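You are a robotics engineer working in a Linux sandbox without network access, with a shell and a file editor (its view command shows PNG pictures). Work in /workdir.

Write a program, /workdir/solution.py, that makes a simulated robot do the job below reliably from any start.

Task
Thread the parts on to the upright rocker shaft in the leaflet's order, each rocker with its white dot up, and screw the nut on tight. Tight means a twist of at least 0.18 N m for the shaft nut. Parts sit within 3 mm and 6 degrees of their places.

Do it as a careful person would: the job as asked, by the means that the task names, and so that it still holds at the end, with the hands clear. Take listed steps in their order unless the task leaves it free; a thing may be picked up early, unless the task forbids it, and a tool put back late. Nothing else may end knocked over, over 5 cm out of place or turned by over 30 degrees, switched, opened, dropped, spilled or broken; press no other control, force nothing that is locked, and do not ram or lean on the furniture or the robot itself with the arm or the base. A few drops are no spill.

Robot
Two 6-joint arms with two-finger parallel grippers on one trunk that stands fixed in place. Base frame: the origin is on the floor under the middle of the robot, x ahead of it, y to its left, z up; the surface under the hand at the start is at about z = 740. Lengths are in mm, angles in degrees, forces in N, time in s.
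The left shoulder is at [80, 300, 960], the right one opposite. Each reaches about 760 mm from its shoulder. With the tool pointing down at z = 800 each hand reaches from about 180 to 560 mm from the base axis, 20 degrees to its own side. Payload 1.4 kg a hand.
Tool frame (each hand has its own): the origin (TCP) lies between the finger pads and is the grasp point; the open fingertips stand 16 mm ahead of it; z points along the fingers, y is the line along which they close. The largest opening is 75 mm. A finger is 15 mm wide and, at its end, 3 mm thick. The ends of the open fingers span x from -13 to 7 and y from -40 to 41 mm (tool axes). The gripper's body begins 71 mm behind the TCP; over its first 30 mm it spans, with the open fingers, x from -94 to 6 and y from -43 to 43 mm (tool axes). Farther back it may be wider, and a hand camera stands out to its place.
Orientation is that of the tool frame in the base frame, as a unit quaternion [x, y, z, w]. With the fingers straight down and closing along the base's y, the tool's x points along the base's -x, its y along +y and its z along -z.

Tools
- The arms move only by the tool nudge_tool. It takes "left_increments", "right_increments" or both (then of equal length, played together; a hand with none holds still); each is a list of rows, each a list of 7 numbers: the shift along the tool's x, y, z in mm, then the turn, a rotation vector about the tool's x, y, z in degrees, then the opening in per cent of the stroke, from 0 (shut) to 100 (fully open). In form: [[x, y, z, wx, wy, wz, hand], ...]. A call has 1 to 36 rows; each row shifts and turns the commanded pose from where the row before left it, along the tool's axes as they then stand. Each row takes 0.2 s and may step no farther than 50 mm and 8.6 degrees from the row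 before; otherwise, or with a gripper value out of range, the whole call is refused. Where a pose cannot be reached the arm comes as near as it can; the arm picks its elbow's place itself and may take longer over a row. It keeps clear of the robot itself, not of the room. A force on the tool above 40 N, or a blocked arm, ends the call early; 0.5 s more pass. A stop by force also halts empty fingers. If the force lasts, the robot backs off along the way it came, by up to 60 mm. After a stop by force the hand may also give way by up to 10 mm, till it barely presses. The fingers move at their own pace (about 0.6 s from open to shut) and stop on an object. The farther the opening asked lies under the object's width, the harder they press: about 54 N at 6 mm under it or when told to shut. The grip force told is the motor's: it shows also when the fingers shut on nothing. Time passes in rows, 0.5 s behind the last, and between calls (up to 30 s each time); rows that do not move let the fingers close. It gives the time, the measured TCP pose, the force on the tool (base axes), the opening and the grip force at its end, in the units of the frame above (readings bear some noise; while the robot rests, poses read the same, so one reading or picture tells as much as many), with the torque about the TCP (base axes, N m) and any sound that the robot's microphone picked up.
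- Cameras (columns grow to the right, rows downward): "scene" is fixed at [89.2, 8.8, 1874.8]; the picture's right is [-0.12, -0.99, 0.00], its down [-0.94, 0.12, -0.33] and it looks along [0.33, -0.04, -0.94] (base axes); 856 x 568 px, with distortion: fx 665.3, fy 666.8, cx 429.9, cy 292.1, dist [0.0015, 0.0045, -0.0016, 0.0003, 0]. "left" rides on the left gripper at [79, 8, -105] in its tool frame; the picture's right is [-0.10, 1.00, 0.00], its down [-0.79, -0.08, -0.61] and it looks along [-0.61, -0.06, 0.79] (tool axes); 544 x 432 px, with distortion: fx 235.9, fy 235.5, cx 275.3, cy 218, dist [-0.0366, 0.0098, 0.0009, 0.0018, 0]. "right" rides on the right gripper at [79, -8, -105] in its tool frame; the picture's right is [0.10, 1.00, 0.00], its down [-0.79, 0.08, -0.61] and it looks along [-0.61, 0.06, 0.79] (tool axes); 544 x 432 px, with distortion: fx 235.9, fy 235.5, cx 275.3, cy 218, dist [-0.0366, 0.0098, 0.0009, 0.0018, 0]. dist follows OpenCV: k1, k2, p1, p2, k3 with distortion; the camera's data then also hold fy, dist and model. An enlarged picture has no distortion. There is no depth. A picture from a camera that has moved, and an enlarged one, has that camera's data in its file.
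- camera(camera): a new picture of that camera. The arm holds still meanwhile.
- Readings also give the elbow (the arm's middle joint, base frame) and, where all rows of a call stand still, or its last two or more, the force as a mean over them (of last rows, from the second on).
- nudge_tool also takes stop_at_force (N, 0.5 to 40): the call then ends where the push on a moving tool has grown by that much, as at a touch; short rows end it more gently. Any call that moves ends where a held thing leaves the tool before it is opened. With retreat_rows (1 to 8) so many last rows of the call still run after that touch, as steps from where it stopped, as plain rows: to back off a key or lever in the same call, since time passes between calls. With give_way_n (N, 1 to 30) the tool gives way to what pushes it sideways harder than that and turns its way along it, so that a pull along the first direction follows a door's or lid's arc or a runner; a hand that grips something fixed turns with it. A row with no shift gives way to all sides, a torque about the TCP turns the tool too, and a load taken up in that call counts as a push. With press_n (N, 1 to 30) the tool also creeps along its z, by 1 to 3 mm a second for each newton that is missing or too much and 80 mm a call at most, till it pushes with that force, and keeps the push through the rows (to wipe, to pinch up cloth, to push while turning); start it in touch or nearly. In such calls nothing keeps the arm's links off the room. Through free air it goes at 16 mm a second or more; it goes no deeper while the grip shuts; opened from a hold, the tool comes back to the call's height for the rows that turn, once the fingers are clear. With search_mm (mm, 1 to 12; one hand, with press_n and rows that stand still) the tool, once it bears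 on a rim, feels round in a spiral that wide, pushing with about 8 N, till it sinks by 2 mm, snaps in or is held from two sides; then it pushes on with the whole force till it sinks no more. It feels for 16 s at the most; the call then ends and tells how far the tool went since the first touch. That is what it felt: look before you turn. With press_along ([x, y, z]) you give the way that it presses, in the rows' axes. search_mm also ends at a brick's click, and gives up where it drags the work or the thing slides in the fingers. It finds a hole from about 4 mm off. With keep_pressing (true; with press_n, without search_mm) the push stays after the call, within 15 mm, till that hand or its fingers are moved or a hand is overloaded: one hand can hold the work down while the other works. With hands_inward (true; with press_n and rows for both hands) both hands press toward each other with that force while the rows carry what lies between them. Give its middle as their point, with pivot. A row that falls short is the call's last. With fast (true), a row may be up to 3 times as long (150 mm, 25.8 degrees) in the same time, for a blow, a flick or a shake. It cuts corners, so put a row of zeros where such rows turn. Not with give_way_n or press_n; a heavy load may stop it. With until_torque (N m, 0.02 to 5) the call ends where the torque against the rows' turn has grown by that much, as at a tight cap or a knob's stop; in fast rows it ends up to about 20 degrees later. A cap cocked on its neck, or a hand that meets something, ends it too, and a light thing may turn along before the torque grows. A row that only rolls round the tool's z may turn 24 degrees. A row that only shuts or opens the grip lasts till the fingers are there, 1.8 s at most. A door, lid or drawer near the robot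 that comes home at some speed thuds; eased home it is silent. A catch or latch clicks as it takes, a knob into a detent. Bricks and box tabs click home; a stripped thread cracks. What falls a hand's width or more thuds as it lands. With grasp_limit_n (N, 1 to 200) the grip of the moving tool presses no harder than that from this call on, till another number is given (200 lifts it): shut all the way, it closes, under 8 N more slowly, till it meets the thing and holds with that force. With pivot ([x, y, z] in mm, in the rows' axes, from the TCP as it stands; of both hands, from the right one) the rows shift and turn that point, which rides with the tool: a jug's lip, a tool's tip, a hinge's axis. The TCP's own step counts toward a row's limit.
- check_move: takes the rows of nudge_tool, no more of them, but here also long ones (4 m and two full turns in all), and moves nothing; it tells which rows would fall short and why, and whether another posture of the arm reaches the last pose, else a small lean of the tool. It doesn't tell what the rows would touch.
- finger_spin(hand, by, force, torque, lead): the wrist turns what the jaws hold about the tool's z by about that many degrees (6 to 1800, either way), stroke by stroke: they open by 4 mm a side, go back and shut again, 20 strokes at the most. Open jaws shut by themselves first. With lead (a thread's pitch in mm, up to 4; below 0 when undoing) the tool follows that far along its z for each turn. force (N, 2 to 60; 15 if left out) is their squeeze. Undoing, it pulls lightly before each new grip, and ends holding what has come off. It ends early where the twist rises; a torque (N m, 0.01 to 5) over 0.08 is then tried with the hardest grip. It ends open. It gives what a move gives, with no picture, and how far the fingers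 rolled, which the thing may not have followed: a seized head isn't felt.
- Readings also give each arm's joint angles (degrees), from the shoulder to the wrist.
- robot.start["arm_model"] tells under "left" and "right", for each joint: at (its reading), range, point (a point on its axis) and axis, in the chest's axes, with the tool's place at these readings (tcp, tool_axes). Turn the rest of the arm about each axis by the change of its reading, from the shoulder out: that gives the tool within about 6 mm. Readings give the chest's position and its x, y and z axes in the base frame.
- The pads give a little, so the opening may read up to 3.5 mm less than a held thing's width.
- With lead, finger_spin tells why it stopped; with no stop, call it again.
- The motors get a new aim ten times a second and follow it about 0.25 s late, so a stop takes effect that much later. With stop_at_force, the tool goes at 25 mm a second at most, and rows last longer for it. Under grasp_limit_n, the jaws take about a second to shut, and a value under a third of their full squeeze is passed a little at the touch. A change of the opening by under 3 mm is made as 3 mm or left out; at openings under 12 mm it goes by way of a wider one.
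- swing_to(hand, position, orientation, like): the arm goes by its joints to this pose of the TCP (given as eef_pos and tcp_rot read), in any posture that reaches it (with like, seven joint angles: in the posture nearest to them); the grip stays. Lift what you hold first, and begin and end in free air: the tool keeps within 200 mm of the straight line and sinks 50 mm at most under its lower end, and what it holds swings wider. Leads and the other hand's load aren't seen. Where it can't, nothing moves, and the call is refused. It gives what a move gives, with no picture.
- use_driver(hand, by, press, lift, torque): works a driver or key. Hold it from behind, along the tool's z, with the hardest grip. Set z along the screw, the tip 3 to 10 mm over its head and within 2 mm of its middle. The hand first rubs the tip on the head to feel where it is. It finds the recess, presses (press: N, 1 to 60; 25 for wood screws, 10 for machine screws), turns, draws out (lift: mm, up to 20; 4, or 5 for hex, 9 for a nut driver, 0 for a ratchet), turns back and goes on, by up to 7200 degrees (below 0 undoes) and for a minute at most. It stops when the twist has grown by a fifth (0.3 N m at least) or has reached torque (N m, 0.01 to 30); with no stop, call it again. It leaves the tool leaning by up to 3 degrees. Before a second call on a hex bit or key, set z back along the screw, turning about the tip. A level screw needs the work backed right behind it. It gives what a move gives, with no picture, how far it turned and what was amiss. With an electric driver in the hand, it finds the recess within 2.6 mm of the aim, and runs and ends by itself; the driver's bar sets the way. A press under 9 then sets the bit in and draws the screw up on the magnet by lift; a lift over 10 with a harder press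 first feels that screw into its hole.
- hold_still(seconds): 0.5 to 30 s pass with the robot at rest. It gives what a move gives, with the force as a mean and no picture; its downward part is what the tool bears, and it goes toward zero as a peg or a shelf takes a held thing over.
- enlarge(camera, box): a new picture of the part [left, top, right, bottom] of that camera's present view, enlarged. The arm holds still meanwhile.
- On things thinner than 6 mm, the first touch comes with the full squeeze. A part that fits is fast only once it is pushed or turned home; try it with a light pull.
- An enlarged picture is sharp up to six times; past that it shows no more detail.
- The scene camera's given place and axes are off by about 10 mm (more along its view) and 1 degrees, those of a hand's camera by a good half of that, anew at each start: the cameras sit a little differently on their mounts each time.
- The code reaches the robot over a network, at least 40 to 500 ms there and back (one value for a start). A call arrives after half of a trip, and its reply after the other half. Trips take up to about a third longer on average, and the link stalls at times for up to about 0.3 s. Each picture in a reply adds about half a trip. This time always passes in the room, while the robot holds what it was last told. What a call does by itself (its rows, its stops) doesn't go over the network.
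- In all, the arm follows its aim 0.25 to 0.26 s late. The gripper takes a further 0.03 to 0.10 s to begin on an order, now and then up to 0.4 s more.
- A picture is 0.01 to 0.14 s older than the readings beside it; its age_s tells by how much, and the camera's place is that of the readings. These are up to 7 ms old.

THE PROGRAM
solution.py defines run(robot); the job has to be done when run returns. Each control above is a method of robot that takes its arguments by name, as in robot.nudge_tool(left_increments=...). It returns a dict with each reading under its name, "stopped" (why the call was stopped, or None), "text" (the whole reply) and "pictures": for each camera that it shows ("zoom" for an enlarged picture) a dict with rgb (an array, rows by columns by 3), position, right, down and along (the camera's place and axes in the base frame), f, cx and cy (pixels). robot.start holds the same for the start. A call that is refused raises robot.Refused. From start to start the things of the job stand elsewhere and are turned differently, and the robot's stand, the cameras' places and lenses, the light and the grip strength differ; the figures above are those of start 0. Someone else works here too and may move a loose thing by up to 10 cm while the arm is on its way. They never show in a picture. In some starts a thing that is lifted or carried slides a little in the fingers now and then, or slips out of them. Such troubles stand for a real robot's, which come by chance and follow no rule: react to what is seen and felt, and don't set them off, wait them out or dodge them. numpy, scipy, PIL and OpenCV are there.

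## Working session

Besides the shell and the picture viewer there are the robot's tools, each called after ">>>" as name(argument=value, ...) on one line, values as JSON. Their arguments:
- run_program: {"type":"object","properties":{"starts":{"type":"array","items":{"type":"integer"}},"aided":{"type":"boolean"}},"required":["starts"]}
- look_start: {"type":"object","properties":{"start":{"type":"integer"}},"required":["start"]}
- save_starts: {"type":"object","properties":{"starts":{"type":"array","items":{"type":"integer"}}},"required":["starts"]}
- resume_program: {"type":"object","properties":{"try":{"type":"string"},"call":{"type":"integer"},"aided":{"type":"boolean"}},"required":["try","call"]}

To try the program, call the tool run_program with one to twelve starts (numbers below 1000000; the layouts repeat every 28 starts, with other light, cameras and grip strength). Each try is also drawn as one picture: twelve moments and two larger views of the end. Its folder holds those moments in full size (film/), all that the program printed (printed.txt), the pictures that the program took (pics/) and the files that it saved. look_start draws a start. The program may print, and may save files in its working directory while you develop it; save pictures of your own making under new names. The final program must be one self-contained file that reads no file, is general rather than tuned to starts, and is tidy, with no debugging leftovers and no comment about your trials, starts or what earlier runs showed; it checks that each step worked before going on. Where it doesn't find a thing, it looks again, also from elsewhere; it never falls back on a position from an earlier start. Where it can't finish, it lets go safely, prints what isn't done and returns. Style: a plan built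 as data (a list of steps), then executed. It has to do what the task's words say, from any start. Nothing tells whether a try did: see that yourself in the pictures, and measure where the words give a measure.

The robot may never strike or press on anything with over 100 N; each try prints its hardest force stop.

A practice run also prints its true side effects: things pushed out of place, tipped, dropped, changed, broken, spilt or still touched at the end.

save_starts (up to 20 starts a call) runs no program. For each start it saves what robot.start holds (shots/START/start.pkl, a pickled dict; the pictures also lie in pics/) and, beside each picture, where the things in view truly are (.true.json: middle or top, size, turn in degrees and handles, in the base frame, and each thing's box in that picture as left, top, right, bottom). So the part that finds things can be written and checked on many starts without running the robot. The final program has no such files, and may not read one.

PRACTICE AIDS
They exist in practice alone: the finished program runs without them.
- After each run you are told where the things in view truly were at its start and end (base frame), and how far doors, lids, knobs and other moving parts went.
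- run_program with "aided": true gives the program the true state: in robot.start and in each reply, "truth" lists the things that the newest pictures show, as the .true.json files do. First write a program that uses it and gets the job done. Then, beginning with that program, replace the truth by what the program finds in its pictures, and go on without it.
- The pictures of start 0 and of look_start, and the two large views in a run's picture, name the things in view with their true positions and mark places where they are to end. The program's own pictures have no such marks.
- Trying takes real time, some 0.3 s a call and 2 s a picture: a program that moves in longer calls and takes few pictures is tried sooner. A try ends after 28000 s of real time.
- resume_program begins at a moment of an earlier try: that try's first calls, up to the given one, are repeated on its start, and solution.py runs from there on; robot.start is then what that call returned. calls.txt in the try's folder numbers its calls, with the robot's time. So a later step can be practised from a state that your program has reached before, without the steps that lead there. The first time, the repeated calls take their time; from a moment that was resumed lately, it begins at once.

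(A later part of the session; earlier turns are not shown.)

```bash
cd /workdir && cat src/i_bench.py src/h_kinds.py
```

```text
# ---------------------------------------------------------------- the bench

FIXTURE = placed(plate() + shaft(), np.eye(4))
BASE, END = placed(plate(), np.eye(4)), placed(shaft(SHOULDER - 2), pose(-TIP * UP))
SLAB = box((-50, -40, 0), (50, 40, 19)).corners
ROD = box((-12, -12, 0), (12, 12, TIP)).corners
CUPBOARD = box((-1200, 40, -TABLE), (-390, 900, 1200)).corners     # in the plate's frame
WORKPLACE = 500     # how far from the shaft a part may lie
LEAD = 0.36     # degrees: a good half of what the nut, as it gets tight, drags each part round on the one below


def columns(places, radius, height):
    """Balls that fill upright columns on these places."""
    return np.array([[x, y, TABLE + z, radius] for x, y, _ in places
                     for z in np.arange(radius, height, 1.5 * radius)]).reshape(-1, 4)


def straightened(picture, frame):
    """A pose of the fixture, set right by where its plate and the end of its shaft show, each by itself."""
    for _ in range(3):
        base = refine([picture], BASE, frame, spread(2, 2, 0, 0, 0, 1), placed(shaft(), frame)).frame
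        end = locate(picture, END, base @ pose(TIP * UP), spread(2, 2, 0, 0, 0, 0), tries=1, pitch=0.5).frame
        frame = moved(base, spin=np.degrees(np.cross(base[:3, 2], unit(end[:3, 3] - base[:3, 3]))))
    return frame


class Bench:
    """What is known of the plate with its stack, of the loose parts, and of what else is in the way."""

    def __init__(self, robot, arms):
        self.robot, self.arms, self.correction = robot, arms, np.eye(4)
        self.plate = self.whole = self.top = None
        self.newest = None      # a part that is on the shaft but not yet known to sit in its place
        self.earlier = None     # a picture of the shaft without that part
        self.stack, self.parts, self.strangers, self.walls, self.clearings = [], [], [], [], []

    @property
    def seat(self):
        """How high over the bench the next part comes to sit."""
        return SEAT + sum(part.kind.height for part in self.stack)

    @property
    def lead(self):
        """How far the next part is set out of line with the plate, against the drag of the nut."""
        return LEAD * (len(self.stack) + 1)

    @property
    def seat_yaw(self):
        return yaw_of(self.plate) + self.lead

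    @property
    def threaded(self):
        return self.stack + [self.newest] * (self.newest is not None)

    @property
    def finished(self):
        """The parts as they will sit on the shaft."""
        seats = np.cumsum([SEAT] + [kind.height for kind in ORDER])
        return [Part(kind, self.on_shaft(seat)) for kind, seat in zip(ORDER, seats)]

    def loose(self, kind):
        """The loose parts of this kind, whichever way up they lie; the likeliest, if more show than are due."""
        parts = sorted((part for part in self.parts if part.kind.name == kind.name), key=lambda part: -part.likeness)
        return parts[:(ORDER[len(self.stack):] + [NUT]).count(kind)]

    def on_shaft(self, height):
        return moved(self.plate, height * UP)

    def away(self, frame):
        """How far a thing is from the shaft."""
        return norm(frame[:2, 3] - self.plate[:2, 3])

    def overview(self):
        shot = self.robot.camera(camera="scene")["pictures"]["scene"]
        self.whole = Picture(shot, self.correction @ camera_pose(shot))
        for arm in self.arms:
            for corners in arm_hulls(arm.side, arm.pose):
                self.whole.hide(corners)
        return self.whole

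    def picture(self, points, margin):
        shot = zoom(self.robot, "scene", self.whole, points, margin, 6.0)
        return Picture(shot, self.correction @ camera_pose(shot))

    def find_plate(self, charts):
        """Finds the plate among the lumps on some charts, and from its upright shaft how the scene camera is tilted."""
        for sizes, chart in itertools.product(((24, 55), (7, 24)), charts):
            for place, _ in sorted(chart.lumps(*sizes), key=lambda lump: norm(lump[0][:2])):
                picture = self.picture([place, place + TIP * UP], 70)
                guesses = [level(place, yaw) for yaw in range(0, 180, 10)]
                rough = best_fit(picture, FIXTURE, guesses, 45, spread(25, 25, 12, 1, 1, 20), pitch=2.0).frame
                fit = locate(picture, FIXTURE, level(rough[:3, 3], yaw_of(rough)), spread(3, 3, 12, 1, 1, 2), (), 40)
                if fit.quality > 0.56:
                    seen = straightened(picture, fit.frame)
                    upright = turn_vector(level(UP, yaw_of(seen)) @ inverse(seen))
                    found = on_table(swung(seen, picture.frame[:3, 3], upright), picture)
                    self.correction = found @ inverse(seen) @ self.correction
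                    self.plate = moved(found, spin=UP * 180 * (found[:2, 1] @ found[:2, 3] < 0))
                    return True
        return False

    def chart(self, picture):
        chart = Chart(picture)
        for corners in [carry(self.plate, SLAB), carry(self.plate, ROD)] + [part.corners for part in self.threaded]:
            chart.account_for(corners)
        return chart

    def survey(self, afresh=False):
        """Brings the list of loose things up to date from the scene camera, or makes it anew for all that it shows."""
        chart = self.chart(self.overview())
        if afresh:
            covered = chart.known | ~chart.seen
            self.parts = [part for part in self.parts if covered[chart.under(part.balls[:, :3])].any()]
            self.strangers = []
        self.parts = [part for part in self.parts if chart.wood[chart.under(part.balls[:, :3])].mean() < 0.3]
        self.strangers = [place for place in self.strangers if not chart.wood[cell_of(place)]]
        self.note_lumps(chart, self.picture)
        self.walls, self.top = chart.walls(), chart.top
        self.clearings = [place for place in chart.clearings() if 120 < norm(place - self.plate[:3, 3]) < 290]

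    def note_lumps(self, chart, closer, sight=np.inf):
        """Looks closely at each new lump round about the shaft, and then at what is left, since parts may touch."""
        for part in self.parts:
            chart.account_for(part.corners)
        picture, count = None, len(self.parts)
        for place, _ in chart.lumps(7, 32):
            known = [*self.strangers, *(ball[:3] for part in self.parts for ball in part.balls)]
            far = self.away(pose(place)) > WORKPLACE or norm(place[:2] - chart.eye[:2]) > sight
            if far or any(norm(place[:2] - other[:2]) < 14 for other in known):
                continue
            if picture is None or not picture.shows(picture.project(place + ring_points(50, 0, 30)[0])).all():
                picture = closer([place], 55)
            part = identify(picture, place, placed(shaft(), self.plate))
            if part is None or not chart.bears_out(part):
                self.strangers.append(place)
                continue
            rivals = [other for other in self.parts if norm(part.frame[:3, 3] - other.frame[:3, 3]) < 15]
            if all(part.likeness > other.likeness for other in rivals):
                self.parts = [other for other in self.parts if other not in rivals] + [part]
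        if len(self.parts) > count:
            self.note_lumps(chart, closer, sight)

    def look_at_shaft(self):
        self.overview()
        return self.picture([self.on_shaft(height)[:3, 3] for height in (self.seat, TIP)], 42)

    def find_on_shaft(self, kind):
        """The part of this kind that the scene camera shows over the stack and did not show before, or None."""
        picture, screens = self.look_at_shaft(), placed(shaft(), self.plate)
        yaws, found = range(0, 360, 10) if kind.sides else [0], []
        for heights, favour in (([self.seat], 0.05), (np.arange(self.seat + 8, TIP, 10), 0)):
            guesses = [moved(self.on_shaft(height), spin=yaw * UP) for height in heights for yaw in yaws]
            fit = best_fit(picture, kind.solids, guesses, 3, spread(1, 1, 3, 2, 2, 20), screens)
            before = refine([self.earlier], kind.solids, fit.frame, EXACT, screens, reaches=[2])
            sight, aside = fit.frame[:3, 3] - picture.frame[:3, 3], (self.plate - fit.frame)[:2, 3]
            frame = moved(fit.frame, sight * (aside @ sight[:2]) / (sight[:2] @ sight[:2]))
            height = frame[2, 3] - TABLE
            if fit.quality > max(0.35, before.quality + 0.15) and self.away(frame) < 2 and height > self.seat - 5:
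                found.append(Part(kind, level(self.on_shaft(height)[:3, 3], yaw_of(frame)), fit.quality + favour))
                if fit.quality > 0.7:
                    break
        return max(found, key=lambda part: part.likeness, default=None)

    def has_grown(self):
        """Whether the scene camera shows anything round the shaft, over the stack, that it did not show before."""
        rings = np.array([ring_points(10, height, 2)[0] for height in np.arange(self.seat + 8, TIP + 9, 3)])
        now, before = (tones(sample(picture.rgb, picture.project(carry(self.plate, rings))))
                       for picture in (self.look_at_shaft(), self.earlier))
        return np.median(norm(now - before), axis=1).max() > 0.8

    def seated(self, kind, yaw):
        return Part(kind, level(self.on_shaft(self.seat)[:3, 3], yaw))

    def stack_newest(self):
        self.stack.append(self.seated(self.newest.kind, yaw_of(self.newest.frame)))
        self.newest, self.earlier = None, self.look_at_shaft()

    def room(self, things=None, with_shaft=True):
        """What is in the way: the fixed things and these parts, or all the parts as they are."""
        slab = carry(self.plate, list(itertools.product(range(-40, 41, 16), range(-30, 31, 15), [7])))
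        balls = [np.c_[slab, np.full(len(slab), 11)], columns(self.strangers, 16, 60), columns(self.walls, 10, 140)]
        balls += [part.balls for part in (self.parts + self.threaded if things is None else things)]
        balls += [columns([self.plate[:3, 3]], 8, TIP)] * with_shaft
        return Room(balls, [Block(carry(self.plate, CUPBOARD), drawn=False)], self.top)

    def room_without(self, part):
        return self.room([other for other in self.parts if other is not part] + self.threaded)

    def room_off_shaft(self):
        return self.room(self.parts, with_shaft=False)


# ---------------------------------------------------------------- the parts

# How a part may come to lie when it falls: the pose of its shape, the slants and the lean from which a hand takes it,
# and the way (ahead, up, lean) along which that hand, canted about the part's x, rolls it over.
Tumble = namedtuple("Tumble", "frame slants lean way cant", defaults=[0])
FACE_DOWN = Tumble(pose(14 * UP, turn([180, 0, 0])), [0], -24,
                   [(48, 38, 57), (36, 30, 57), (16, 23, 54), (0, 17, 49), (-10, 14, 45)])
ON_EDGES = [Tumble(pose((0, 7, 12.5), turn([90, 0, 0]) @ turn(UP * angle)), [0, 180], 28,
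                   [(0, 26, 28), (0, 23, 28)], -52) for angle in (-11, 191)]
ON_FOOT = Tumble(pose((-9, 0, 32), np.roll(np.eye(3), 1, 0)), [0, 180], 50, [(18, 31, 15), (28, 23, 15), (36, 12, 15)])
ON_FLANK = Tumble(pose((14, 9, 13.6), turn([90, 0, 0]) @ turn(UP * -111.4)), [0, 180], 28,
                  [(0, 29, 28), (0, 26, 28)], -52)
ON_SIDE = Tumble(pose((-10, 0, 10.65), turn([0, 90, 0])), [0, 180], -18, [(0, 17, 48), (0, 13, 45)])
ON_RIM = ON_SIDE._replace(frame=pose((-9, 0, 14.3), turn([0, 90, 0])), slants=[0])
ON_HEAD = Tumble(FACE_DOWN.frame, range(0, 360, 15), -30, [(0, 19, 52), (0, 15, 51)])     # as far as on to its rim


class Kind:
    """A kind of part, the right way up or after a tumble.

    height and width are its hub's, and the fingers take it at grip_height. They come from one of its sides (headings
    from its own x; none for a round part). balls cover what juts out. Its paint, at the points named, differs from
    wood in redness and yellowness by amounts within tint. A fit counts from the quality least. A dot marks a part's
    top; a boss, looked for at the height given, marks its underside. Up close it may need a finer shape.
    """

    def __init__(self, name, shape, height, width, grip_height, least, paint, tint, sides=(), balls=(), dot=None,
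                 tumble=None, boss=None, finer=None):
        self.name, self.height, self.width, self.grip_height = name, height, width, grip_height
        self.solids = placed(shape, tumble.frame if tumble else np.eye(4))
        self.close_solids = placed(finer, np.eye(4)) if finer else self.solids
        self.least, self.sides, self.dot, self.tumble, self.boss = least, sides, dot, tumble, boss
        self.paint, self.tint = np.array(paint, float), np.array(tint, float)
        self.balls = np.array([(0, 0, height / 2, width / 2 + 1), *balls], float)
        lows, highs = self.balls[:, :2] - self.balls[:, 3:], self.balls[:, :2] + self.balls[:, 3:]
        self.corners = box((*lows.min(0), 0), (*highs.max(0), height)).corners

    def balls_at(self, frame):
        return np.c_[carry(frame, self.balls[:, :3]), self.balls[:, 3]]

    def looks_right(self, picture, fit):
        """Whether paint, dot and boss agree with a fit. Where glare hides a metal's tint, a closer fit has to do."""
        if self.boss and shows_boss(picture, fit.frame, self.boss) == (self.tumble is None):
            return False
        wood = tone_at(picture, fit.frame[:3, 3] * [1, 1, 0] + TABLE * UP + ring_points(48, 0, 5)[0])
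        paint = tone_at(picture, carry(fit.frame, self.paint))
        tint = (paint - wood)[:2]
        tinted = ((tint > self.tint[:, 0]) & (tint < self.tint[:, 1])).all()
        if self.dot:
            contrast = tone_at(picture, carry(fit.frame, self.dot + ring_points(1.5, 0, 1)[0])) - paint
            return tinted and (self.tumble is None) == (contrast[2] > 0.2 and norm(contrast) > 1.4)
        return tinted or (paint[2] - wood[2] > 0.35 and fit.quality > self.least + 0.2)


def tone_at(picture, points):
    return np.median(tones(sample(picture.rgb, picture.project(points))), 0)


def shows_boss(picture, frame, height):
    """Whether the edge of a boss draws a dark ring on the face at this height."""
    spokes = ring_points(1, 0, np.pi / 36.1)[0][:, None] * np.arange(7.5, 12.6, 0.2)[:, None] + height * UP
    light = tones(sample(picture.rgb, picture.project(carry(frame, spokes))))[..., 2].reshape(18, 4, -1).mean(1)
    banks = np.minimum(np.maximum.accumulate(light, 1), np.maximum.accumulate(light[:, ::-1], 1)[:, ::-1])
    return np.percentile((banks - light).max(1), 35) > 0.25


def rocker_kinds(name, nose, tint):
    paint = [(-19, 0, 12), (0, 11, 14), (0, -11, 14), *itertools.product((-14.5, 14), (-4, 0, 4), [12])]
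    balls = [(18, 0, 7, 9), (nose, 0, 7, 8), (-26, 6, 7, 8), (-26, -6, 7, 8)]
    dot, ridge = (12 + nose * 0.22, 0.4, 12), [(0, -3, 25), (0, 3, 25), (-15, 0, 22), (15, 0, 16), (20, 0, 15)]
    ends = [(0, 0, 12, 13), (19, 0, 9, 9), (nose, 0, 6, 8), (-28, 0, 12, 8), (-25, 0, 24, 8)]
    return ([Kind(name, rocker(nose), 14, 25, 9.5, 0.45, paint, tint, (0, 180), balls, dot, tumble)
             for tumble in (None, FACE_DOWN)]
            + [Kind(name, rocker(nose), 31, 14, 19, 0.5, ridge, tint, (0, 180), ends, None, edge) for edge in ON_EDGES])


GREY = [(-3.4, 0.2), (-3.2, -0.7)]
INLET, *FALLEN_INLETS = rocker_kinds("blue inlet rocker", 32, [(-20, -1.4), (-20, -1.8)])
EXHAUST, *FALLEN_EXHAUSTS = rocker_kinds("red exhaust rocker", 36, [(0.2, 20), (-4, 0.5)])
PEDESTAL = Kind("pedestal", pedestal(), 18, 27.2, 13.5, 0.32, [(x, y, 18) for x in (-5, 0, 5) for y in (-17, -22)],
                GREY, (90, -90), [(x, -26, 9, 10) for x in (-17, 0, 17)])
FALLEN_PEDESTALS = [
    Kind("pedestal", pedestal(), 45.6, 27.2, 30, 0.55, [(x, y, 44) for x in (-5, 0, 5) for y in (-7, 7)],
         GREY, (0, 180), [(0, 0, 33, 14), (0, -15, 5, 11), (0, 15, 5, 11)], tumble=ON_FOOT),
    Kind("pedestal", pedestal(), 47.6, 18, 22, 0.55, [(x, y, 26) for x in (9, 14, 19) for y in (-4, 4)],
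         GREY, (0, 180), [(14, 0, 14, 14), (-17, 0, 10, 11), (-5, 0, 39, 11)], tumble=ON_FLANK)]
SPRING = Kind("spring", spring(), 20, 21.3, 13.5, 0.40, ring_points(9, 19.5, 4)[0], [(-30, -1.8), (-1.4, 9)],
              finer=spring_up_close())
FALLEN_SPRING = Kind("spring", spring(), 21.3, 21.3, 10, 0.5, [(x, y, 21) for x in range(-8, 9, 2) for y in (-3, 3)],
                     SPRING.tint, (0, 180), tumble=ON_SIDE)
COLLAR = Kind("collar", collar(), 8, 25.8, 7.3, 0.68, ring_points(10.2, 8, 4)[0], GREY)
NUT = Kind("nut", nut(), 14, 28.6, 10.3, 0.42, ring_points(10, 14, 4)[0], [(-3, 3), (1.0, 20)], boss=14)
FALLEN_NUTS = [Kind("nut", nut(10.6, 13.6), 14, 28.6, 7.3, 0.5, NUT.paint, NUT.tint, tumble=ON_HEAD, boss=11.5),
               Kind("nut", nut(10.4, 13.9), 28.6, 28.6, 14, 0.45, [(0, y, 28 - y * y / 24) for y in range(-10, 11)],
                    NUT.tint, (0, 180), tumble=ON_RIM)]
KINDS = [INLET, EXHAUST, PEDESTAL, SPRING, COLLAR, NUT,
         *FALLEN_INLETS, *FALLEN_EXHAUSTS, *FALLEN_PEDESTALS, FALLEN_SPRING, *FALLEN_NUTS]
ORDER = [INLET, PEDESTAL, EXHAUST, SPRING] * 2 + [INLET, PEDESTAL, EXHAUST, COLLAR]     # as the leaflet has it


class Part:
    def __init__(self, kind, frame, likeness=0.0):
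        self.kind, self.frame, self.likeness = kind, frame, likeness

    @property
    def balls(self):
        return self.kind.balls_at(self.frame)

    @property
    def corners(self):
        return carry(self.frame, self.kind.corners)

    @property
    def solids(self):
        return [(solid, self.frame @ frame) for solid, frame in self.kind.solids]


def best_fit(picture, solids, guesses, reach, doubt, screens=(), pitch=1.2):
    """Tries all the guesses roughly, and the likeliest ones closely."""
    fits = []
    for _, rough in search(picture, solids, guesses, reach, screens, 1.0, 2 * pitch, keep=4):
        turned = [moved(rough, spin=UP * angle) for angle in (-4, -2, 0, 2, 4)]
        (_, start), = search(picture, solids, turned, 2.5, screens, 4.0, 1.3 * pitch)
        fits.append(refine([picture], solids, start, doubt, screens, pitch=pitch))
    return max(fits, key=lambda fit: fit.quality)


def propped_up(picture, kind, frame, screens=()):
    """A fit of a part that lies aslant on something else, about in this pose, or None."""
    fit = locate(picture, kind.solids, moved(frame, 8 * UP), spread(5, 5, 7, 11, 11, 5), screens, 150)
    return fit if fit.quality > 0.6 else None


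def identify(picture, place, screens=()):
    """The part that lies near a place on the bench, or None."""
    found = []
    for kind in KINDS:
        guesses = [level(place, yaw) for yaw in (range(0, 360, 10) if kind.sides else [0])]
        fit = best_fit(picture, kind.solids, guesses, 25, spread(20, 20, 0, 0, 0, 20), screens)
        if kind.sides and fit.quality < 0.55 and kind.looks_right(picture, fit):
            fit = propped_up(picture, kind, fit.frame, screens) or fit
        if kind.looks_right(picture, fit):
            likeness = (fit.quality - kind.least) * (3 if len(kind.balls) > 1 else 1)     # a ring fits any hub
            found.append((likeness, fit.quality, Part(kind, on_table(fit.frame, picture), likeness)))
    likeness, quality, part = max(found, key=lambda entry: entry[0], default=(0, 0, None))
    return part if likeness > 0 and quality > 0.39 else None


def on_table(frame, picture):
    """The frame moved along the line of sight to the height of the bench, and made level."""
    sight = frame[:3, 3] - picture.frame[:3, 3]
    return level(frame[:3, 3] + sight * (TABLE - frame[2, 3]) / sight[2], yaw_of(frame))
```

```bash
cd /workdir && cat src/e_room.py src/g_chart.py; grep -n "def plate" -A12 src/b_shapes.py; grep -n "def shaft" -A10 src/b_shapes.py; grep -n "^TABLE\|^SEAT\|TIP *=\|TIP," src/*.py | head; grep -n "def grip_pose" -B8 -A8 src/*.py
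```

```text
# ---------------------------------------------------------------- keeping clear

TABLE, LINK_RADIUS, WRIST_MOTOR = 740.0, 48.0, 60.0
FINGER_EDGE = np.array([[5.6, 25.7, -56], [5.2, 7.6, -11.7], [5.2, 2.6, 16], [4.5, 0.1, 15.5], [-5.7, 0, 15.6],
                        [-18.6, 0.1, 1.3], [-48.6, 2.1, -32.1]])


def box(low, high):
    return Block(list(itertools.product(*zip(low, high))), drawn=False)


@functools.lru_cache(None)
def fingers(opening):
    tip = [(5.2, 0, 16), (5.2, 2.6, 16), (-5.7, 0, 16), (-5.7, 2.6, 16)]
    waist = [(x, y, -11.7) for x in (5.2, -30.5) for y in (0, 7.6)]
    root = [(x, y, -58) for x in (5.6, -90) for y in (0, 25.7)]
    return [Block((np.array(corners) + [0, opening / 2, 0]) * [1, sign, 1], drawn=False)
            for sign in (1, -1) for corners in (tip + waist, waist + root)]


PALM = box((-94, -43, -101), (6, 43, -58))
CAMERA, LENS = box((6, -22, -120), (93, 22, -90)), np.array([79.0, 0.0, -105.0])
HAND_BODY = [PALM, CAMERA, box((-78, -34, -200), (-10, 34, -100))]
TRUNK = box((-300, -460, 0), (172, 460, 885))


def gap_to(block, points):
    return (points @ block.planes[:, :3].T + block.planes[:, 3]).max(-1)


def body_gap(side, poses):
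    """For each pose of a hand its gap to the trunk, and that of its camera to its own shoulder and upper arm."""
    corners = np.vstack([hull.corners for hull in (CAMERA, PALM, *fingers(48))])
    corners = np.einsum("nij,mj->nmi", poses[:, :3, :3], corners) + poses[:, None, :3, 3]
    shoulder, elbow = np.split(posture(side, poses)[1][:, 1:3], 2, 1)
    upper_arm = shoulder + np.linspace(0, 1, 9)[:, None] * (elbow - shoulder)
    lens = poses[:, :3, 3] + poses[:, :3, :3] @ LENS
    return np.minimum(gap_to(TRUNK, corners).min(1), norm(upper_arm - lens[:, None]).min(1) - 95)


def arm_hulls(side, frame):
    """Sets of corners whose convex hulls cover an arm that has its hand in this pose."""
    _, (foot, shoulder, elbow, knuckle, wrist, _), axes = posture(side, frame)
    crook = elbow + 60 * np.cross(unit(knuckle - elbow), axes[2])
    links = [(foot - 70 * UP, shoulder), (shoulder, elbow), (elbow, crook, knuckle),
             (knuckle, wrist + WRIST_MOTOR * axes[4], wrist)]
    ball = LINK_RADIUS * unit(np.array(list(itertools.product((-1, 0, 1), repeat=3))))
    return ([np.vstack([joint + ball for joint in link]) for link in links]
            + [carry(frame, hull.corners) for hull in HAND_BODY + fingers(75)])


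class Room:
    """What the hands keep clear of: the bench top, balls (x, y, z, radius) and blocks."""

    def __init__(self, balls, blocks, top):
        self.balls, self.blocks, self.top = np.vstack(balls), blocks, top
        self.tree = cKDTree(self.balls[:, :3])

    def inland(self, poses):
        """How far from the edge of the bench these poses are."""
        return self.top[cell_of(poses[..., :3, 3])]

    def gap(self, balls):
        return (norm(balls[:, None, :3] - self.balls[:, :3]) - balls[:, 3:] - self.balls[:, 3]).min()

    def clearance(self, side, poses, opening, load=()):
        """For each pose of the hand the least gap between the arm, with its load, and the room."""
        _, joints, axes = posture(side, poses)
        elbow, knuckle, wrist = np.split(joints[:, 2:5], 3, 1)
        motor = wrist + WRIST_MOTOR * axes[:, 4:5]
        forearm = elbow + np.linspace(0, 1, 7)[:, None] * (knuckle - elbow)
        links = np.concatenate([forearm, wrist, motor, (knuckle + motor) / 2], 1)
        distance, nearest = self.tree.query(links)
        gaps = [(distance - self.balls[nearest, 3]).min(1) - LINK_RADIUS]
        gaps += [gap_to(block, links).min(1) - LINK_RADIUS for block in self.blocks]
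        middles = poses[:, :3, 3] - 75 * poses[:, :3, 2]
        pairs = cKDTree(middles).sparse_distance_matrix(self.tree, 165, output_type="ndarray")
        which, balls = pairs["i"], self.balls[pairs["j"]]
        local = np.einsum("ni,nij->nj", balls[:, :3] - poses[which, :3, 3], poses[which, :3, :3])
        for hulls, allowance in ((fingers(round(opening)), 14), (HAND_BODY + list(load), 0)):
            for hull in hulls:
                corners = np.einsum("nij,mj->nmi", poses[:, :3, :3], hull.corners) + poses[:, None, :3, 3]
                gaps += [gap_to(block, corners).min(1) for block in self.blocks]
                gaps.append(corners[..., 2].min(1) - TABLE + allowance)
                np.minimum.at(gaps[0], which, gap_to(hull, local) - balls[:, 3])
        return np.min(gaps, 0)


def to_polar(side, frame):
    """A pose as distance, bearing and height from the arm's foot, and heading, lean and roll from that bearing."""
    x, y, z = frame[:3, 3] - foot_of(side)
    bearing = np.degrees(np.arctan2(y, x))
    heading, pitch, roll = Rotation.from_matrix(frame[:3, :3] * [-1, 1, -1]).as_euler("ZYX", degrees=True)
    return np.array([np.hypot(x, y), bearing, z, wrap(heading - bearing), -pitch, roll])


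def from_polar(side, values):
    distance, bearing, z, heading, lean, roll = np.atleast_2d(values).T
    result = np.tile(np.eye(4), (len(z), 1, 1))
    result[:, :3, 3] = foot_of(side) + np.c_[distance * np.cos(np.radians(bearing)),
                                             distance * np.sin(np.radians(bearing)), z]
    axes = Rotation.from_euler("ZYX", np.c_[heading + bearing, -lean, roll], degrees=True).as_matrix()
    result[:, :3, :3] = axes * [-1, 1, -1]
    return result


def sweep(stops, pitch):
    """Polar stops along a way through these, so close that no part of the hand goes much over pitch mm."""
    values = [np.array(stops[:1])]
    for a, b in zip(stops, stops[1:]):
        length = norm((b - a) * [1, np.radians(max(a[0], b[0])), 1, 3.5, 3.5, 3.5])
        values.append(np.linspace(a, b, int(length / pitch) + 2)[1:])
    return np.vstack(values)


def find_way(ends, free, rng):
    """Polar stops from one end to the other along which all is free, or None. Ways grow from both until they meet."""

    def extend(ways, aim):
        way = ways[norm(([way[-1] for way in ways] - aim) * [1, 7, 1, 2, 2, 2]).argmin()]
        stops = sweep([way[-1], aim], 10.0)
        clear = np.r_[free(stops), False].argmin()
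        if clear > 3 or clear == len(stops):
            ways.append(way + [aim if clear == len(stops) else stops[clear * 2 // 3]])
        return clear == len(stops)

    outward, homeward = [[ends[0]]], [[ends[1]]]
    for ours, theirs in [(outward, homeward), (homeward, outward)] * 100:
        if extend(theirs, ours[-1][-1]):
            return outward[-1] + homeward[-1][-2::-1]
        scatter = rng.normal([-0.4, 0, 0.8, 0, 0, 0], 1, (30, 6)) * [90, 14, 80, 25, 12, 0]
        aims = theirs[rng.integers(len(theirs))][-1] + scatter * rng.uniform(0.3, 1.2)
        extend(theirs, aims[free(aims).argmax()])
    return None


def shortened(way, free, rng):
    for _ in range(30 if len(way) > 2 else 0):
        first, last = np.sort(rng.choice(len(way) - 1, 2, replace=False))
        link = [way[leg] + share * (way[leg + 1] - way[leg]) for leg, share in zip((first, last), rng.random(2))]
        if last - first > 1 and free(sweep([way[first], way[last]], 10.0)).all():
            way = way[:first + 1] + way[last:]
        elif free(sweep(link, 10.0)).all():
            way = way[:first + 1] + link + way[last + 1:]
    return way


# ---------------------------------------------------------------- the bench from above

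CELL = 2.0
CELLS = np.stack(np.broadcast_arrays(*np.mgrid[60:960:CELL, -900:560:CELL], TABLE + 8), -1)


def cell_of(points):
    cells = np.round((np.asarray(points)[..., :2] - CELLS[0, 0, :2]) / CELL).astype(int)
    return tuple(np.moveaxis(np.clip(cells, 0, np.array(CELLS.shape[:2]) - 1), -1, 0))


def tones(rgb):
    """Redness, yellowness and brightness, on scales where wood varies by less than one."""
    red, green, blue = np.moveaxis(np.log(rgb.astype(np.float32) + 10), -1, 0)
    return np.stack([(red - green) / 0.095, (green - blue) / 0.13, (red + green + blue) / 1.5], -1)


def largest(mask):
    labels, _ = ndimage.label(mask)
    return labels == np.bincount(labels[mask], minlength=2).argmax()


def depth(mask):
    return ndimage.distance_transform_edt(mask) * CELL


def filled(cells):
    """A mask of the convex hull of some cells."""
    hull = cv2.convexHull(np.stack(cells[::-1], -1).astype(np.int32))
    return cv2.fillConvexPoly(np.zeros(CELLS.shape[:2], np.uint8), hull, 1) > 0


def thinned(points, gap):
    kept = []
    while len(points):
        kept.append(points[0])
        points = points[norm(points - points[0]) > gap]
    return np.array(kept).reshape(-1, 3)


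class Chart:
    """Where a picture shows bare wood, and where something lies on it."""

    def __init__(self, picture):
        pixels = picture.project(CELLS)
        self.seen = picture.shows(pixels)
        colour = tones(sample(cv2.GaussianBlur(picture.rgb, (0, 0), 0.5), pixels))
        middle = self.seen & (norm((CELLS[..., :2] - [450, -150]) / [200, 350]) < 1)
        warm = colour[middle & (colour[..., 1] > np.percentile(colour[middle][:, 1], 50))]
        wood = largest(self.seen & (norm((colour - np.median(warm, 0)) * [1, 1, 0.7]) < 1.3))
        for _ in range(3):
            weight = cv2.GaussianBlur(wood.astype(np.float32), (0, 0), 10)
            usual = cv2.GaussianBlur(colour * wood[..., None], (0, 0), 10) / (weight[..., None] + 1e-6)
            wood = self.seen & (weight > 0.02) & (norm(colour - usual) < 1)
            wood &= largest(ndimage.binary_dilation(wood, iterations=5))
        labels, _ = ndimage.label(ndimage.binary_opening(wood, iterations=2))
        self.wood = (labels > 0) & (np.bincount(labels.ravel())[labels] * CELL ** 2 > 450)
        self.top = depth(filled(np.nonzero(self.wood)))     # how far each cell is from the edge
        self.known = np.zeros_like(self.wood)
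        self.eye = picture.frame[:3, 3]

    def under(self, points):
        """The cells that these points hide."""
        sight = points - self.eye
        return cell_of(self.eye + sight * (CELLS[0, 0, 2] - self.eye[2]) / np.minimum(sight[..., 2:], -1))

    def account_for(self, corners):
        """Leaves what lies behind the convex hull of these corners out of the lumps and walls."""
        self.known |= filled(self.under(corners))

    def lumps(self, least, most):
        """(place, half width) of the things on the wood whose half width lies in this range; lines don't count."""
        girths = cv2.GaussianBlur(depth(~(self.wood | self.known)), (0, 0), 1)
        peaks = (girths == ndimage.maximum_filter(girths, 11)) & self.seen & (girths >= least) & (girths <= most)
        found = []
        for place, girth in sorted(zip(CELLS[peaks] - 8 * UP, girths[peaks]), key=lambda lump: -lump[1]):
            ring = girths[cell_of(place + ring_points(16 + girth, 0, (16 + girth) * np.pi / 18.1)[0])]
            if np.minimum(ring[:18], ring[18:]).max() < girth - 1.8 and all(norm(place - p) > 15 for p, _ in found):
                found.append((place, girth))
        return found

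    def bears_out(self, part):
        """Whether something shows where this part is thought to lie, with wood round it."""
        around = cell_of(part.frame[:3, 3] + ring_points(55, 0, 10)[0])
        return (self.seen & ~self.wood)[self.under(part.balls[:, :3])].mean() > 0.5 and self.wood[around].mean() > 0.25

    def walls(self):
        """Places along the borders of the large things that stand on the bench."""
        inward = depth(depth(~(self.wood | self.known)) < 24)
        return thinned(CELLS[self.seen & (self.top > 25) & (inward > 13) & (inward < 16)], 20) - 8 * UP

    def clearings(self):
        """Places with bare wood all round, the widest first."""
        width = depth(self.wood)
        wide = width > 46
        return thinned(CELLS[wide][np.argsort(-width[wide])], 55) - 8 * UP
162:def plate():
163-    bolts = [Turned([(5.8, 10.3), (5.8, 15.7), (2.8, 15.8), (2.8, 18.5)], frame=pose((x, y, 0)),
164-                    rims=[(5.8, 10.3), (5.8, 15.7), (2.8, 18.5)]) for x in (-38.9, 38.9) for y in (-28.9, 28.9)]
165-    slab = Block([(x * (49.8 - inset), y * (39.8 - inset), z) for x in (1, -1) for y in (1, -1)
166-                  for inset, z in ((0, 0.5), (0, 7.5), (2.5, 10.3))])
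167-    return [slab, Turned([(16.85, 10.3), (16.85, 23.5)]), Turned([(11.7, 23.5), (11.7, 29.6)])] + bolts
168-
169-
170-def shaft(start=SEAT):
171-    return [Turned([(6.92, start), (6.92, SHOULDER), (4.7, SHOULDER + 2.4), (4.7, TIP - 2.5), (3.7, TIP)],
172-                   rims=[(6.92, SHOULDER), (3.7, TIP)])]
173-
174-
170:def shaft(start=SEAT):
171-    return [Turned([(6.92, start), (6.92, SHOULDER), (4.7, SHOULDER + 2.4), (4.7, TIP - 2.5), (3.7, TIP)],
172-                   rims=[(6.92, SHOULDER), (3.7, TIP)])]
173-
174-
175-def placed(shape, frame):
176-    """The solids of a shape as (solid, frame) pairs."""
177-    return [(solid, frame @ solid.frame) for solid in shape]
178-
179-
180-def outline(solids, eye, pitch, screens=()):
src/b_shapes.py:159:SEAT, SHOULDER, THREAD_START, TIP = 30.0, 213.7, 224.5, 230.7
src/e_room.py:5:TABLE, LINK_RADIUS, WRIST_MOTOR = 740.0, 48.0, 60.0
src/i_bench.py:153:        for heights, favour in (([self.seat], 0.05), (np.arange(self.seat + 8, TIP, 10), 0)):
src/j_plan.py:6:OVER_TIP = TIP + 25
src/j_plan.py:112:    stops = np.array([[(OVER_TIP, first, hold.lean), (middle, first, hold.lean), (middle, first, lean),
src/d_reach.py-22-    ahead = np.stack([np.cos(heading), np.sin(heading), 0 * heading], -1)
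src/d_reach.py-23-    c, s = np.cos(lean)[..., None], np.sin(lean)[..., None]
src/d_reach.py-24-    result = np.tile(np.eye(4), heading.shape + (1, 1))
src/d_reach.py-25-    result[..., :3, 0], result[..., :3, 1] = -c * ahead - s * UP, np.cross(UP, ahead)
src/d_reach.py-26-    result[..., :3, 2], result[..., :3, 3] = s * ahead - c * UP, place
src/d_reach.py-27-    return result
src/d_reach.py-28-
src/d_reach.py-29-
src/d_reach.py:30:def grip_pose(point, heading, lean):
src/d_reach.py-31-    """Poses of a hand that has a point between the ends of its fingers."""
src/d_reach.py-32-    poses = hand_pose(point, heading, lean)
src/d_reach.py-33-    poses[..., :3, 3] -= poses[..., :3, :3] @ PAD
src/d_reach.py-34-    return poses
src/d_reach.py-35-
src/d_reach.py-36-
src/d_reach.py-37-def posture(side, poses):
src/d_reach.py-38-    """For tool poses: the six joint angles, and a point on and the direction of each joint's axis."""
```

```bash
cd /workdir && cat src/f_arm.py; cat resume.sh build.sh; nproc
```

```text
# ---------------------------------------------------------------- arms

class Trouble(Exception):
    """A step did not go as it should."""


def error_rates(side, poses):
    """How the hand's true pose depends on errors of the joints, the arm's stand and the tool, and on sag."""
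    _, points, axes = posture(side, poses)
    tcp, tool = poses[..., None, :3, 3], np.swapaxes(poses[..., :3, :3], -1, -2)
    stand = np.eye(3) + 0 * tool

    def turns(about, through):
        return np.concatenate([np.radians(np.cross(about, tcp - through)), about], -1)

    def shifts(along):
        return np.concatenate([along, 0 * along], -1)

    levers = ((points[..., 4:5, :] - points[..., 1:4, :]) * np.cross(axes[..., 1:4, :], UP)).sum(-1) / 300
    sag = turns(axes, points)[..., 1:4, :] * (levers - [0.9, 0.6, 0.1])[..., None]
    return np.swapaxes(np.concatenate([turns(axes, points), sag, shifts(tool), turns(tool, tcp), shifts(stand),
                                       turns(stand[..., :2, :], points[..., :1, :])], -2), -1, -2)


ERROR_DOUBT = spread(1.5, 1.5, 1.5, 2.5, 2, 2, 0.6, 0.6, 1.5, 3, 2, 3, 0.6, 0.6, 0.6, 16, 14, 5, 0.8, 0.8)
LOCAL_DOUBT = spread(1.0, 1.0, 0.8, 0.2, 0.2, 0.2)


def friction(side, reading):
    """Degrees by which each joint trails its aim; at the shoulder that grows with the reach."""
    reach = norm((carry(reading, WRIST) - foot_of(side))[:2])
    return np.array([0.22, 0.0018 * reach, 0.38, 0.33, 0.35, 0.25])


def folded(bearing):
    return np.array([230, bearing, 50, 0, 20, 0])


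def best_parking(side, shot):
    """The polar pose at an arm's own side in which it hides the least of the work from the scene camera."""
    rng = np.random.default_rng(0)
    work = np.vstack([rng.normal((440, -10, TABLE), (100, 150, 0), (300, 3)),
                      rng.normal((440, 0, TABLE + TIP / 2), (50, 70, 60), (300, 3))])

    def merit(stop):
        picture, hulls = Picture(dict(shot, dist=None)), arm_hulls(side, from_polar(side, stop)[0])
        for corners in hulls:
            picture.hide(corners)
        close = norm(np.vstack(hulls) - picture.frame[:3, 3]).min() < 150
        return picture.shows(picture.project(work)).mean() - close - (stop[0] + 4 * abs(stop[1])) / 20000

    return max((folded(bearing * side) + [out, 0, -out / 7, 0, 0, 0]
                for bearing in (80, 105, 130) for out in (0, 110, 220)), key=merit)


class Arm:
    """One arm with its camera. It learns from its pictures how far its readings are off, and moves in true poses."""

    def __init__(self, robot, name):
        self.robot, self.name, self.side = robot, name, SIDES[name]
        self.error, self.doubt = np.zeros(len(ERROR_DOUBT)), ERROR_DOUBT.copy()
        self.rng = np.random.default_rng(0)
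        self.adrift = True        # the robot's own aim is not known exactly
        self.ways = np.zeros(6)   # the way each joint went last
        self.take(robot.start)
        self.aim, self.grip = self.reading.copy(), 100.0
        self.load = None          # the part in the hand, with its pose in the tool's frame
        self.lens = robot.start["pictures"][name]
        self.told_mount = inverse(self.reading) @ camera_pose(self.lens)
        self.mount, self.mount_quality = self.told_mount, 0.2
        self.parking = best_parking(self.side, robot.start["pictures"]["scene"])

    def take(self, reply):
        self.reading = pose(reply[self.name + "_eef_pos"],
                            Rotation.from_quat(reply[self.name + "_tcp_rot"]).as_matrix())
        self.opening, self.torque = reply[self.name + "_opening"], reply[self.name + "_torque"]
        self.hitch = reply["stopped"] or next((why for key, why in reply.items() if "out of reach" in key), None)
        self.adrift |= bool(self.hitch)

    def offset(self, poses, readings, sign):
        twist = sign * error_rates(self.side, readings) @ self.error
        result = poses.copy()
        result[..., :3, 3] += twist[..., :3]
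        result[..., :3, :3] = Rotation.from_rotvec(twist[..., 3:], degrees=True).as_matrix() @ poses[..., :3, :3]
        return result

    @property
    def pose(self):
        return self.offset(self.reading, self.reading, 1)

    @property
    def load_pose(self):
        return self.pose @ self.load.frame

    @property
    def is_parked(self):
        return norm(self.miss(from_polar(self.side, self.parking)[0])[:3]) < 60

    def readings_for(self, poses):
        return self.offset(poses, self.offset(poses, poses, -1), -1)

    def freedom(self, poses):
        """For each pose the degrees left to the end of a joint, or the millimetres left to the robot's own body."""
        readings = self.readings_for(poses)
        spare = body_gap(self.side, readings)
        readings[:, 2, 3] += 5
        return np.minimum(freedom(posture(self.side, readings)[0]), spare)

    # -- moving

    def send(self, rows, **options):
        for first in range(0, len(rows), 36):
            self.take(self.robot.nudge_tool(**{self.name + "_increments": rows[first:first + 36]}, **options))
            if self.hitch:
                break
        if self.adrift:
            self.aim = self.reading.copy()
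        return not self.hitch

    def rows_to(self, aim, step, fast):
        change = difference(aim, self.aim)
        count = int(max(norm(change[:3]) / step, norm(change[3:]) / (25 if fast else min(step / 2, 8.5)))) + 1
        rows = []
        for _ in range(count):
            back = self.aim[:3, :3].T
            rows.append([*(back @ change[:3] / count).tolist(), *(back @ change[3:] / count).tolist(), self.grip])
            self.aim = moved(self.aim, change[:3] / count, change[3:] / count)
        return rows

    def rest(self, count=1):
        return [[0.0] * 6 + [self.grip]] * count

    def leading(self, reading):
        """The aim that brings the hand to a reading against the friction of the joints."""
        signs = np.array([-self.side, 1, 1, 1, self.side, -self.side])
        lead = error_rates(self.side, reading)[:, :6] @ (signs * self.ways * friction(self.side, reading))
        return moved(reading, lead[:3], lead[3:])

    def follow(self, poses, step=40.0, free=True, **options):
        """Goes through true poses; False after a stop. A free move also shows where the robot's own aim lies."""
        readings = self.readings_for(np.array(poses))
        rows = []
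        for reading, way in zip(readings, np.diff(posture(self.side, np.array([self.reading, *readings]))[0], axis=0)):
            self.ways = np.clip(self.ways + way / 0.12, -1, 1)
            rows += self.rows_to(self.leading(reading), step, "fast" in options)
        if not self.send(rows + self.rest(), **options):
            return False
        if free:
            lag = difference(self.leading(self.reading), self.aim) * (1.0 if self.adrift else 0.3)
            self.aim, self.adrift = moved(self.aim, lag[:3], lag[3:]), False
        return True

    def move(self, poses, step=40.0, free=True):
        if not self.follow(poses, step, free):
            raise Trouble(f"the {self.name} hand was stopped: {self.hitch}")
        if free and norm(self.miss(poses[-1])[:3]) > 25:
            raise Trouble(f"the {self.name} hand is off its way")

    def glide(self, stops):
        """Goes through polar stops that are known to be in free air."""
        self.move(from_polar(self.side, sweep(np.array([to_polar(self.side, self.pose), *stops]), 28.0))[1:])

    def wring(self, poses, **options):
        """Turns the load clockwise through these poses; gives the twist at the end, or that which stopped it."""
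        if self.follow(poses, 17.0, free=False, **options):
            return self.torque[2]
        if "until_torque" in options and "torque" in self.hitch:
            return options["until_torque"]
        raise Trouble(f"the {self.name} hand was stopped: {self.hitch}")

    def miss(self, target):
        return difference(target, self.pose)

    def settle(self, target, within=(1.5, 1.5, 1.5)):
        """Tries until the hand is about so near the target along x, y and z."""
        for _ in range(5):
            if norm(self.miss(target)[:3] / within) < 1:
                return
            self.move([target], 10.0)
        if norm(self.miss(target)[:3] / within) > 4:
            raise Trouble(f"the {self.name} hand does not get to its place")

    def open_to(self, width, **options):
        self.grip = float(np.clip(width / 0.75, 0, 100))
        self.send(self.rest(), **options)

    def route(self, target, room, gap):
        """Poses along a way to the target that leaves about this gap, or None. A load stays over the bench."""
        load = [Block(self.load.corners, drawn=False)] if self.load else []
        ends = np.array([to_polar(self.side, self.pose), to_polar(self.side, target)])
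        opening = max(self.opening, 0.75 * self.grip)
        end_poses = from_polar(self.side, ends)
        end_gaps, end_freedom = room.clearance(self.side, end_poses, opening, load), self.freedom(end_poses)
        least_inland = min(room.inland(end_poses).min() - 15, 60) if load else 0

        def free(stops):
            poses = from_polar(self.side, stops)
            growth = 0.008 * gap * norm(poses[:, None, :3, 3] - end_poses[:, :3, 3])
            able = self.freedom(poses) >= np.minimum((end_freedom - 3 + growth / 3).min(1), gap / 3)
            able &= room.inland(poses) >= least_inland
            if able.any():
                needed = np.minimum((end_gaps - 2 + growth[able]).min(1), gap)
                able[able] = room.clearance(self.side, poses[able], opening, load) >= needed
            return able

        way = find_way(ends, free, self.rng)
        return None if way is None else from_polar(self.side, sweep(shortened(way, free, self.rng), 6.0 + gap))

    def travel(self, target, room):
        for gap in (22, 14, 8, 4):
            way = self.route(target, room, gap)
            if way is not None:
                return self.move(way[1:])
        raise Trouble(f"there is no free way for the {self.name} hand")

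    # -- looking

    def picture(self, points, margin=12.0):
        """An enlarged picture of the surroundings of some points."""
        whole = Picture(dict(self.lens, dist=None), self.pose @ self.mount)
        shot = zoom(self.robot, self.name, whole, points, margin, 4.0)
        self.reading = camera_pose(shot) @ inverse(self.told_mount)
        return Picture(shot, self.pose @ self.mount)

    def hand_solids(self):
        return placed(fingers(round(self.opening)) + [PALM], self.pose)

    def without_hand(self, picture):
        for hull, frame in self.hand_solids():
            picture.hide(carry(frame, hull.corners))
        return picture

    def overview(self):
        shot = self.robot.camera(camera=self.name)["pictures"][self.name]
        return self.without_hand(Picture(shot, self.pose @ self.mount))

    def close_up(self, points, margin):
        return self.without_hand(self.picture(points, margin))

    def view(self, corners, doubt):
        """A close-up of where a thing with these corners may be."""
        doubt = doubt + self.doubt_at(np.mean(corners, 0))
        return self.close_up(corners, 8 + 2 * np.sqrt(np.trace(doubt[:3, :3])))

    def find(self, picture, solids, expected, doubt, least, screens=(), tries=24):
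        """Fits a thing near where it is expected, and learns from that; gives its pose, or None."""
        doubt = doubt + self.doubt_at(expected[:3, 3])
        fit = locate(picture, solids, expected, doubt, screens, tries)
        if fit.quality < least:
            return None
        if surprise(fit.frame, expected, doubt) > 40:
            return fit.frame
        seen = self.learn(fit, expected, doubt)
        picture.frame = self.pose @ self.mount
        return seen

    def calibrate_camera(self):
        """Finds from the outline of the open fingers where the camera sits on the hand."""
        shot = self.robot.enlarge(camera=self.name, box=[160, 150, 390, 330])["pictures"]["zoom"]
        picture = Picture(shot, self.told_mount)
        edges = placed([Wire((FINGER_EDGE + [0, self.opening / 2, 0]) * [1, sign, 1]) for sign in (1, -1)], np.eye(4))
        (_, start), = search(picture, edges, [pose(self.told_mount[:3, 2] * d) for d in range(-30, 31, 2)], 20)
        fit = refine([picture], edges, start, spread(9, 6, 9, 0.4, 0.4, 0.4), prior=np.eye(4))
        if fit.quality > self.mount_quality:
            self.mount, self.mount_quality = inverse(fit.frame) @ self.told_mount, fit.quality

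    def rates_at(self, place):
        """How a thing at this place seems to move as the errors change."""
        rates = -error_rates(self.side, self.reading)
        rates[:3] += np.radians(np.cross(rates[3:].T, place - self.pose[:3, 3])).T
        return rates

    def doubt_at(self, place):
        rates = self.rates_at(place)
        return rates @ self.doubt @ rates.T + LOCAL_DOUBT

    def learn(self, fit, expected, doubt):
        """Corrects the errors from where a thing was seen; gives its pose as it seems after that."""
        in_hand = inverse(self.pose) @ fit.frame
        gain = self.doubt @ self.rates_at(expected[:3, 3]).T @ np.linalg.inv(doubt)
        self.error = self.error + gain @ difference(fit.frame, expected)
        self.doubt = self.doubt - gain @ (doubt - fit.doubt) @ gain.T
        return self.pose @ in_hand


def zoom(robot, camera, whole, points, margin, most):
    pixels = whole.project(points)
    half = (np.ptp(pixels, axis=0) / 2 + margin * whole.scale(np.mean(points, 0))) / whole.size
    half = np.clip(half.max(), 0.5 / most, 0.5) * whole.size
    middle = np.clip((pixels.min(0) + pixels.max(0)) / 2, half, whole.size - half)
    corners = np.r_[middle - half, middle + half].round().astype(int).tolist()
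    return robot.enlarge(camera=camera, box=corners)["pictures"]["zoom"]
#!/bin/bash
# resume.sh RUN STEP [expfile] : debug build that goes on from that step
cd /workdir; ./build.sh dbg; f=$(ls runs/$1*/state_$(printf %02d $2)_*.z | head -1); n=$(echo $f | sed 's/.*_\([0-9]*\)\.z/\1/')
echo "RESUME=($2,$n,'$(base64 -w0 $f)')" >> solution.py; [ -n "$3" ] && cat $3 >> solution.py; echo "resume $(dirname $f | xargs basename) call $n"
#!/bin/bash
cd /workdir; if [ "$1" = exp ]; then cat src/[a-y]_*.py dbg.py exp.py > solution.py; elif [ "$1" = dbg ]; then cat src/[a-y]_*.py dbg.py dbg2.py > solution.py; else cat src/[a-y]_*.py > solution.py; fi; python3 -m py_compile solution.py
2
```

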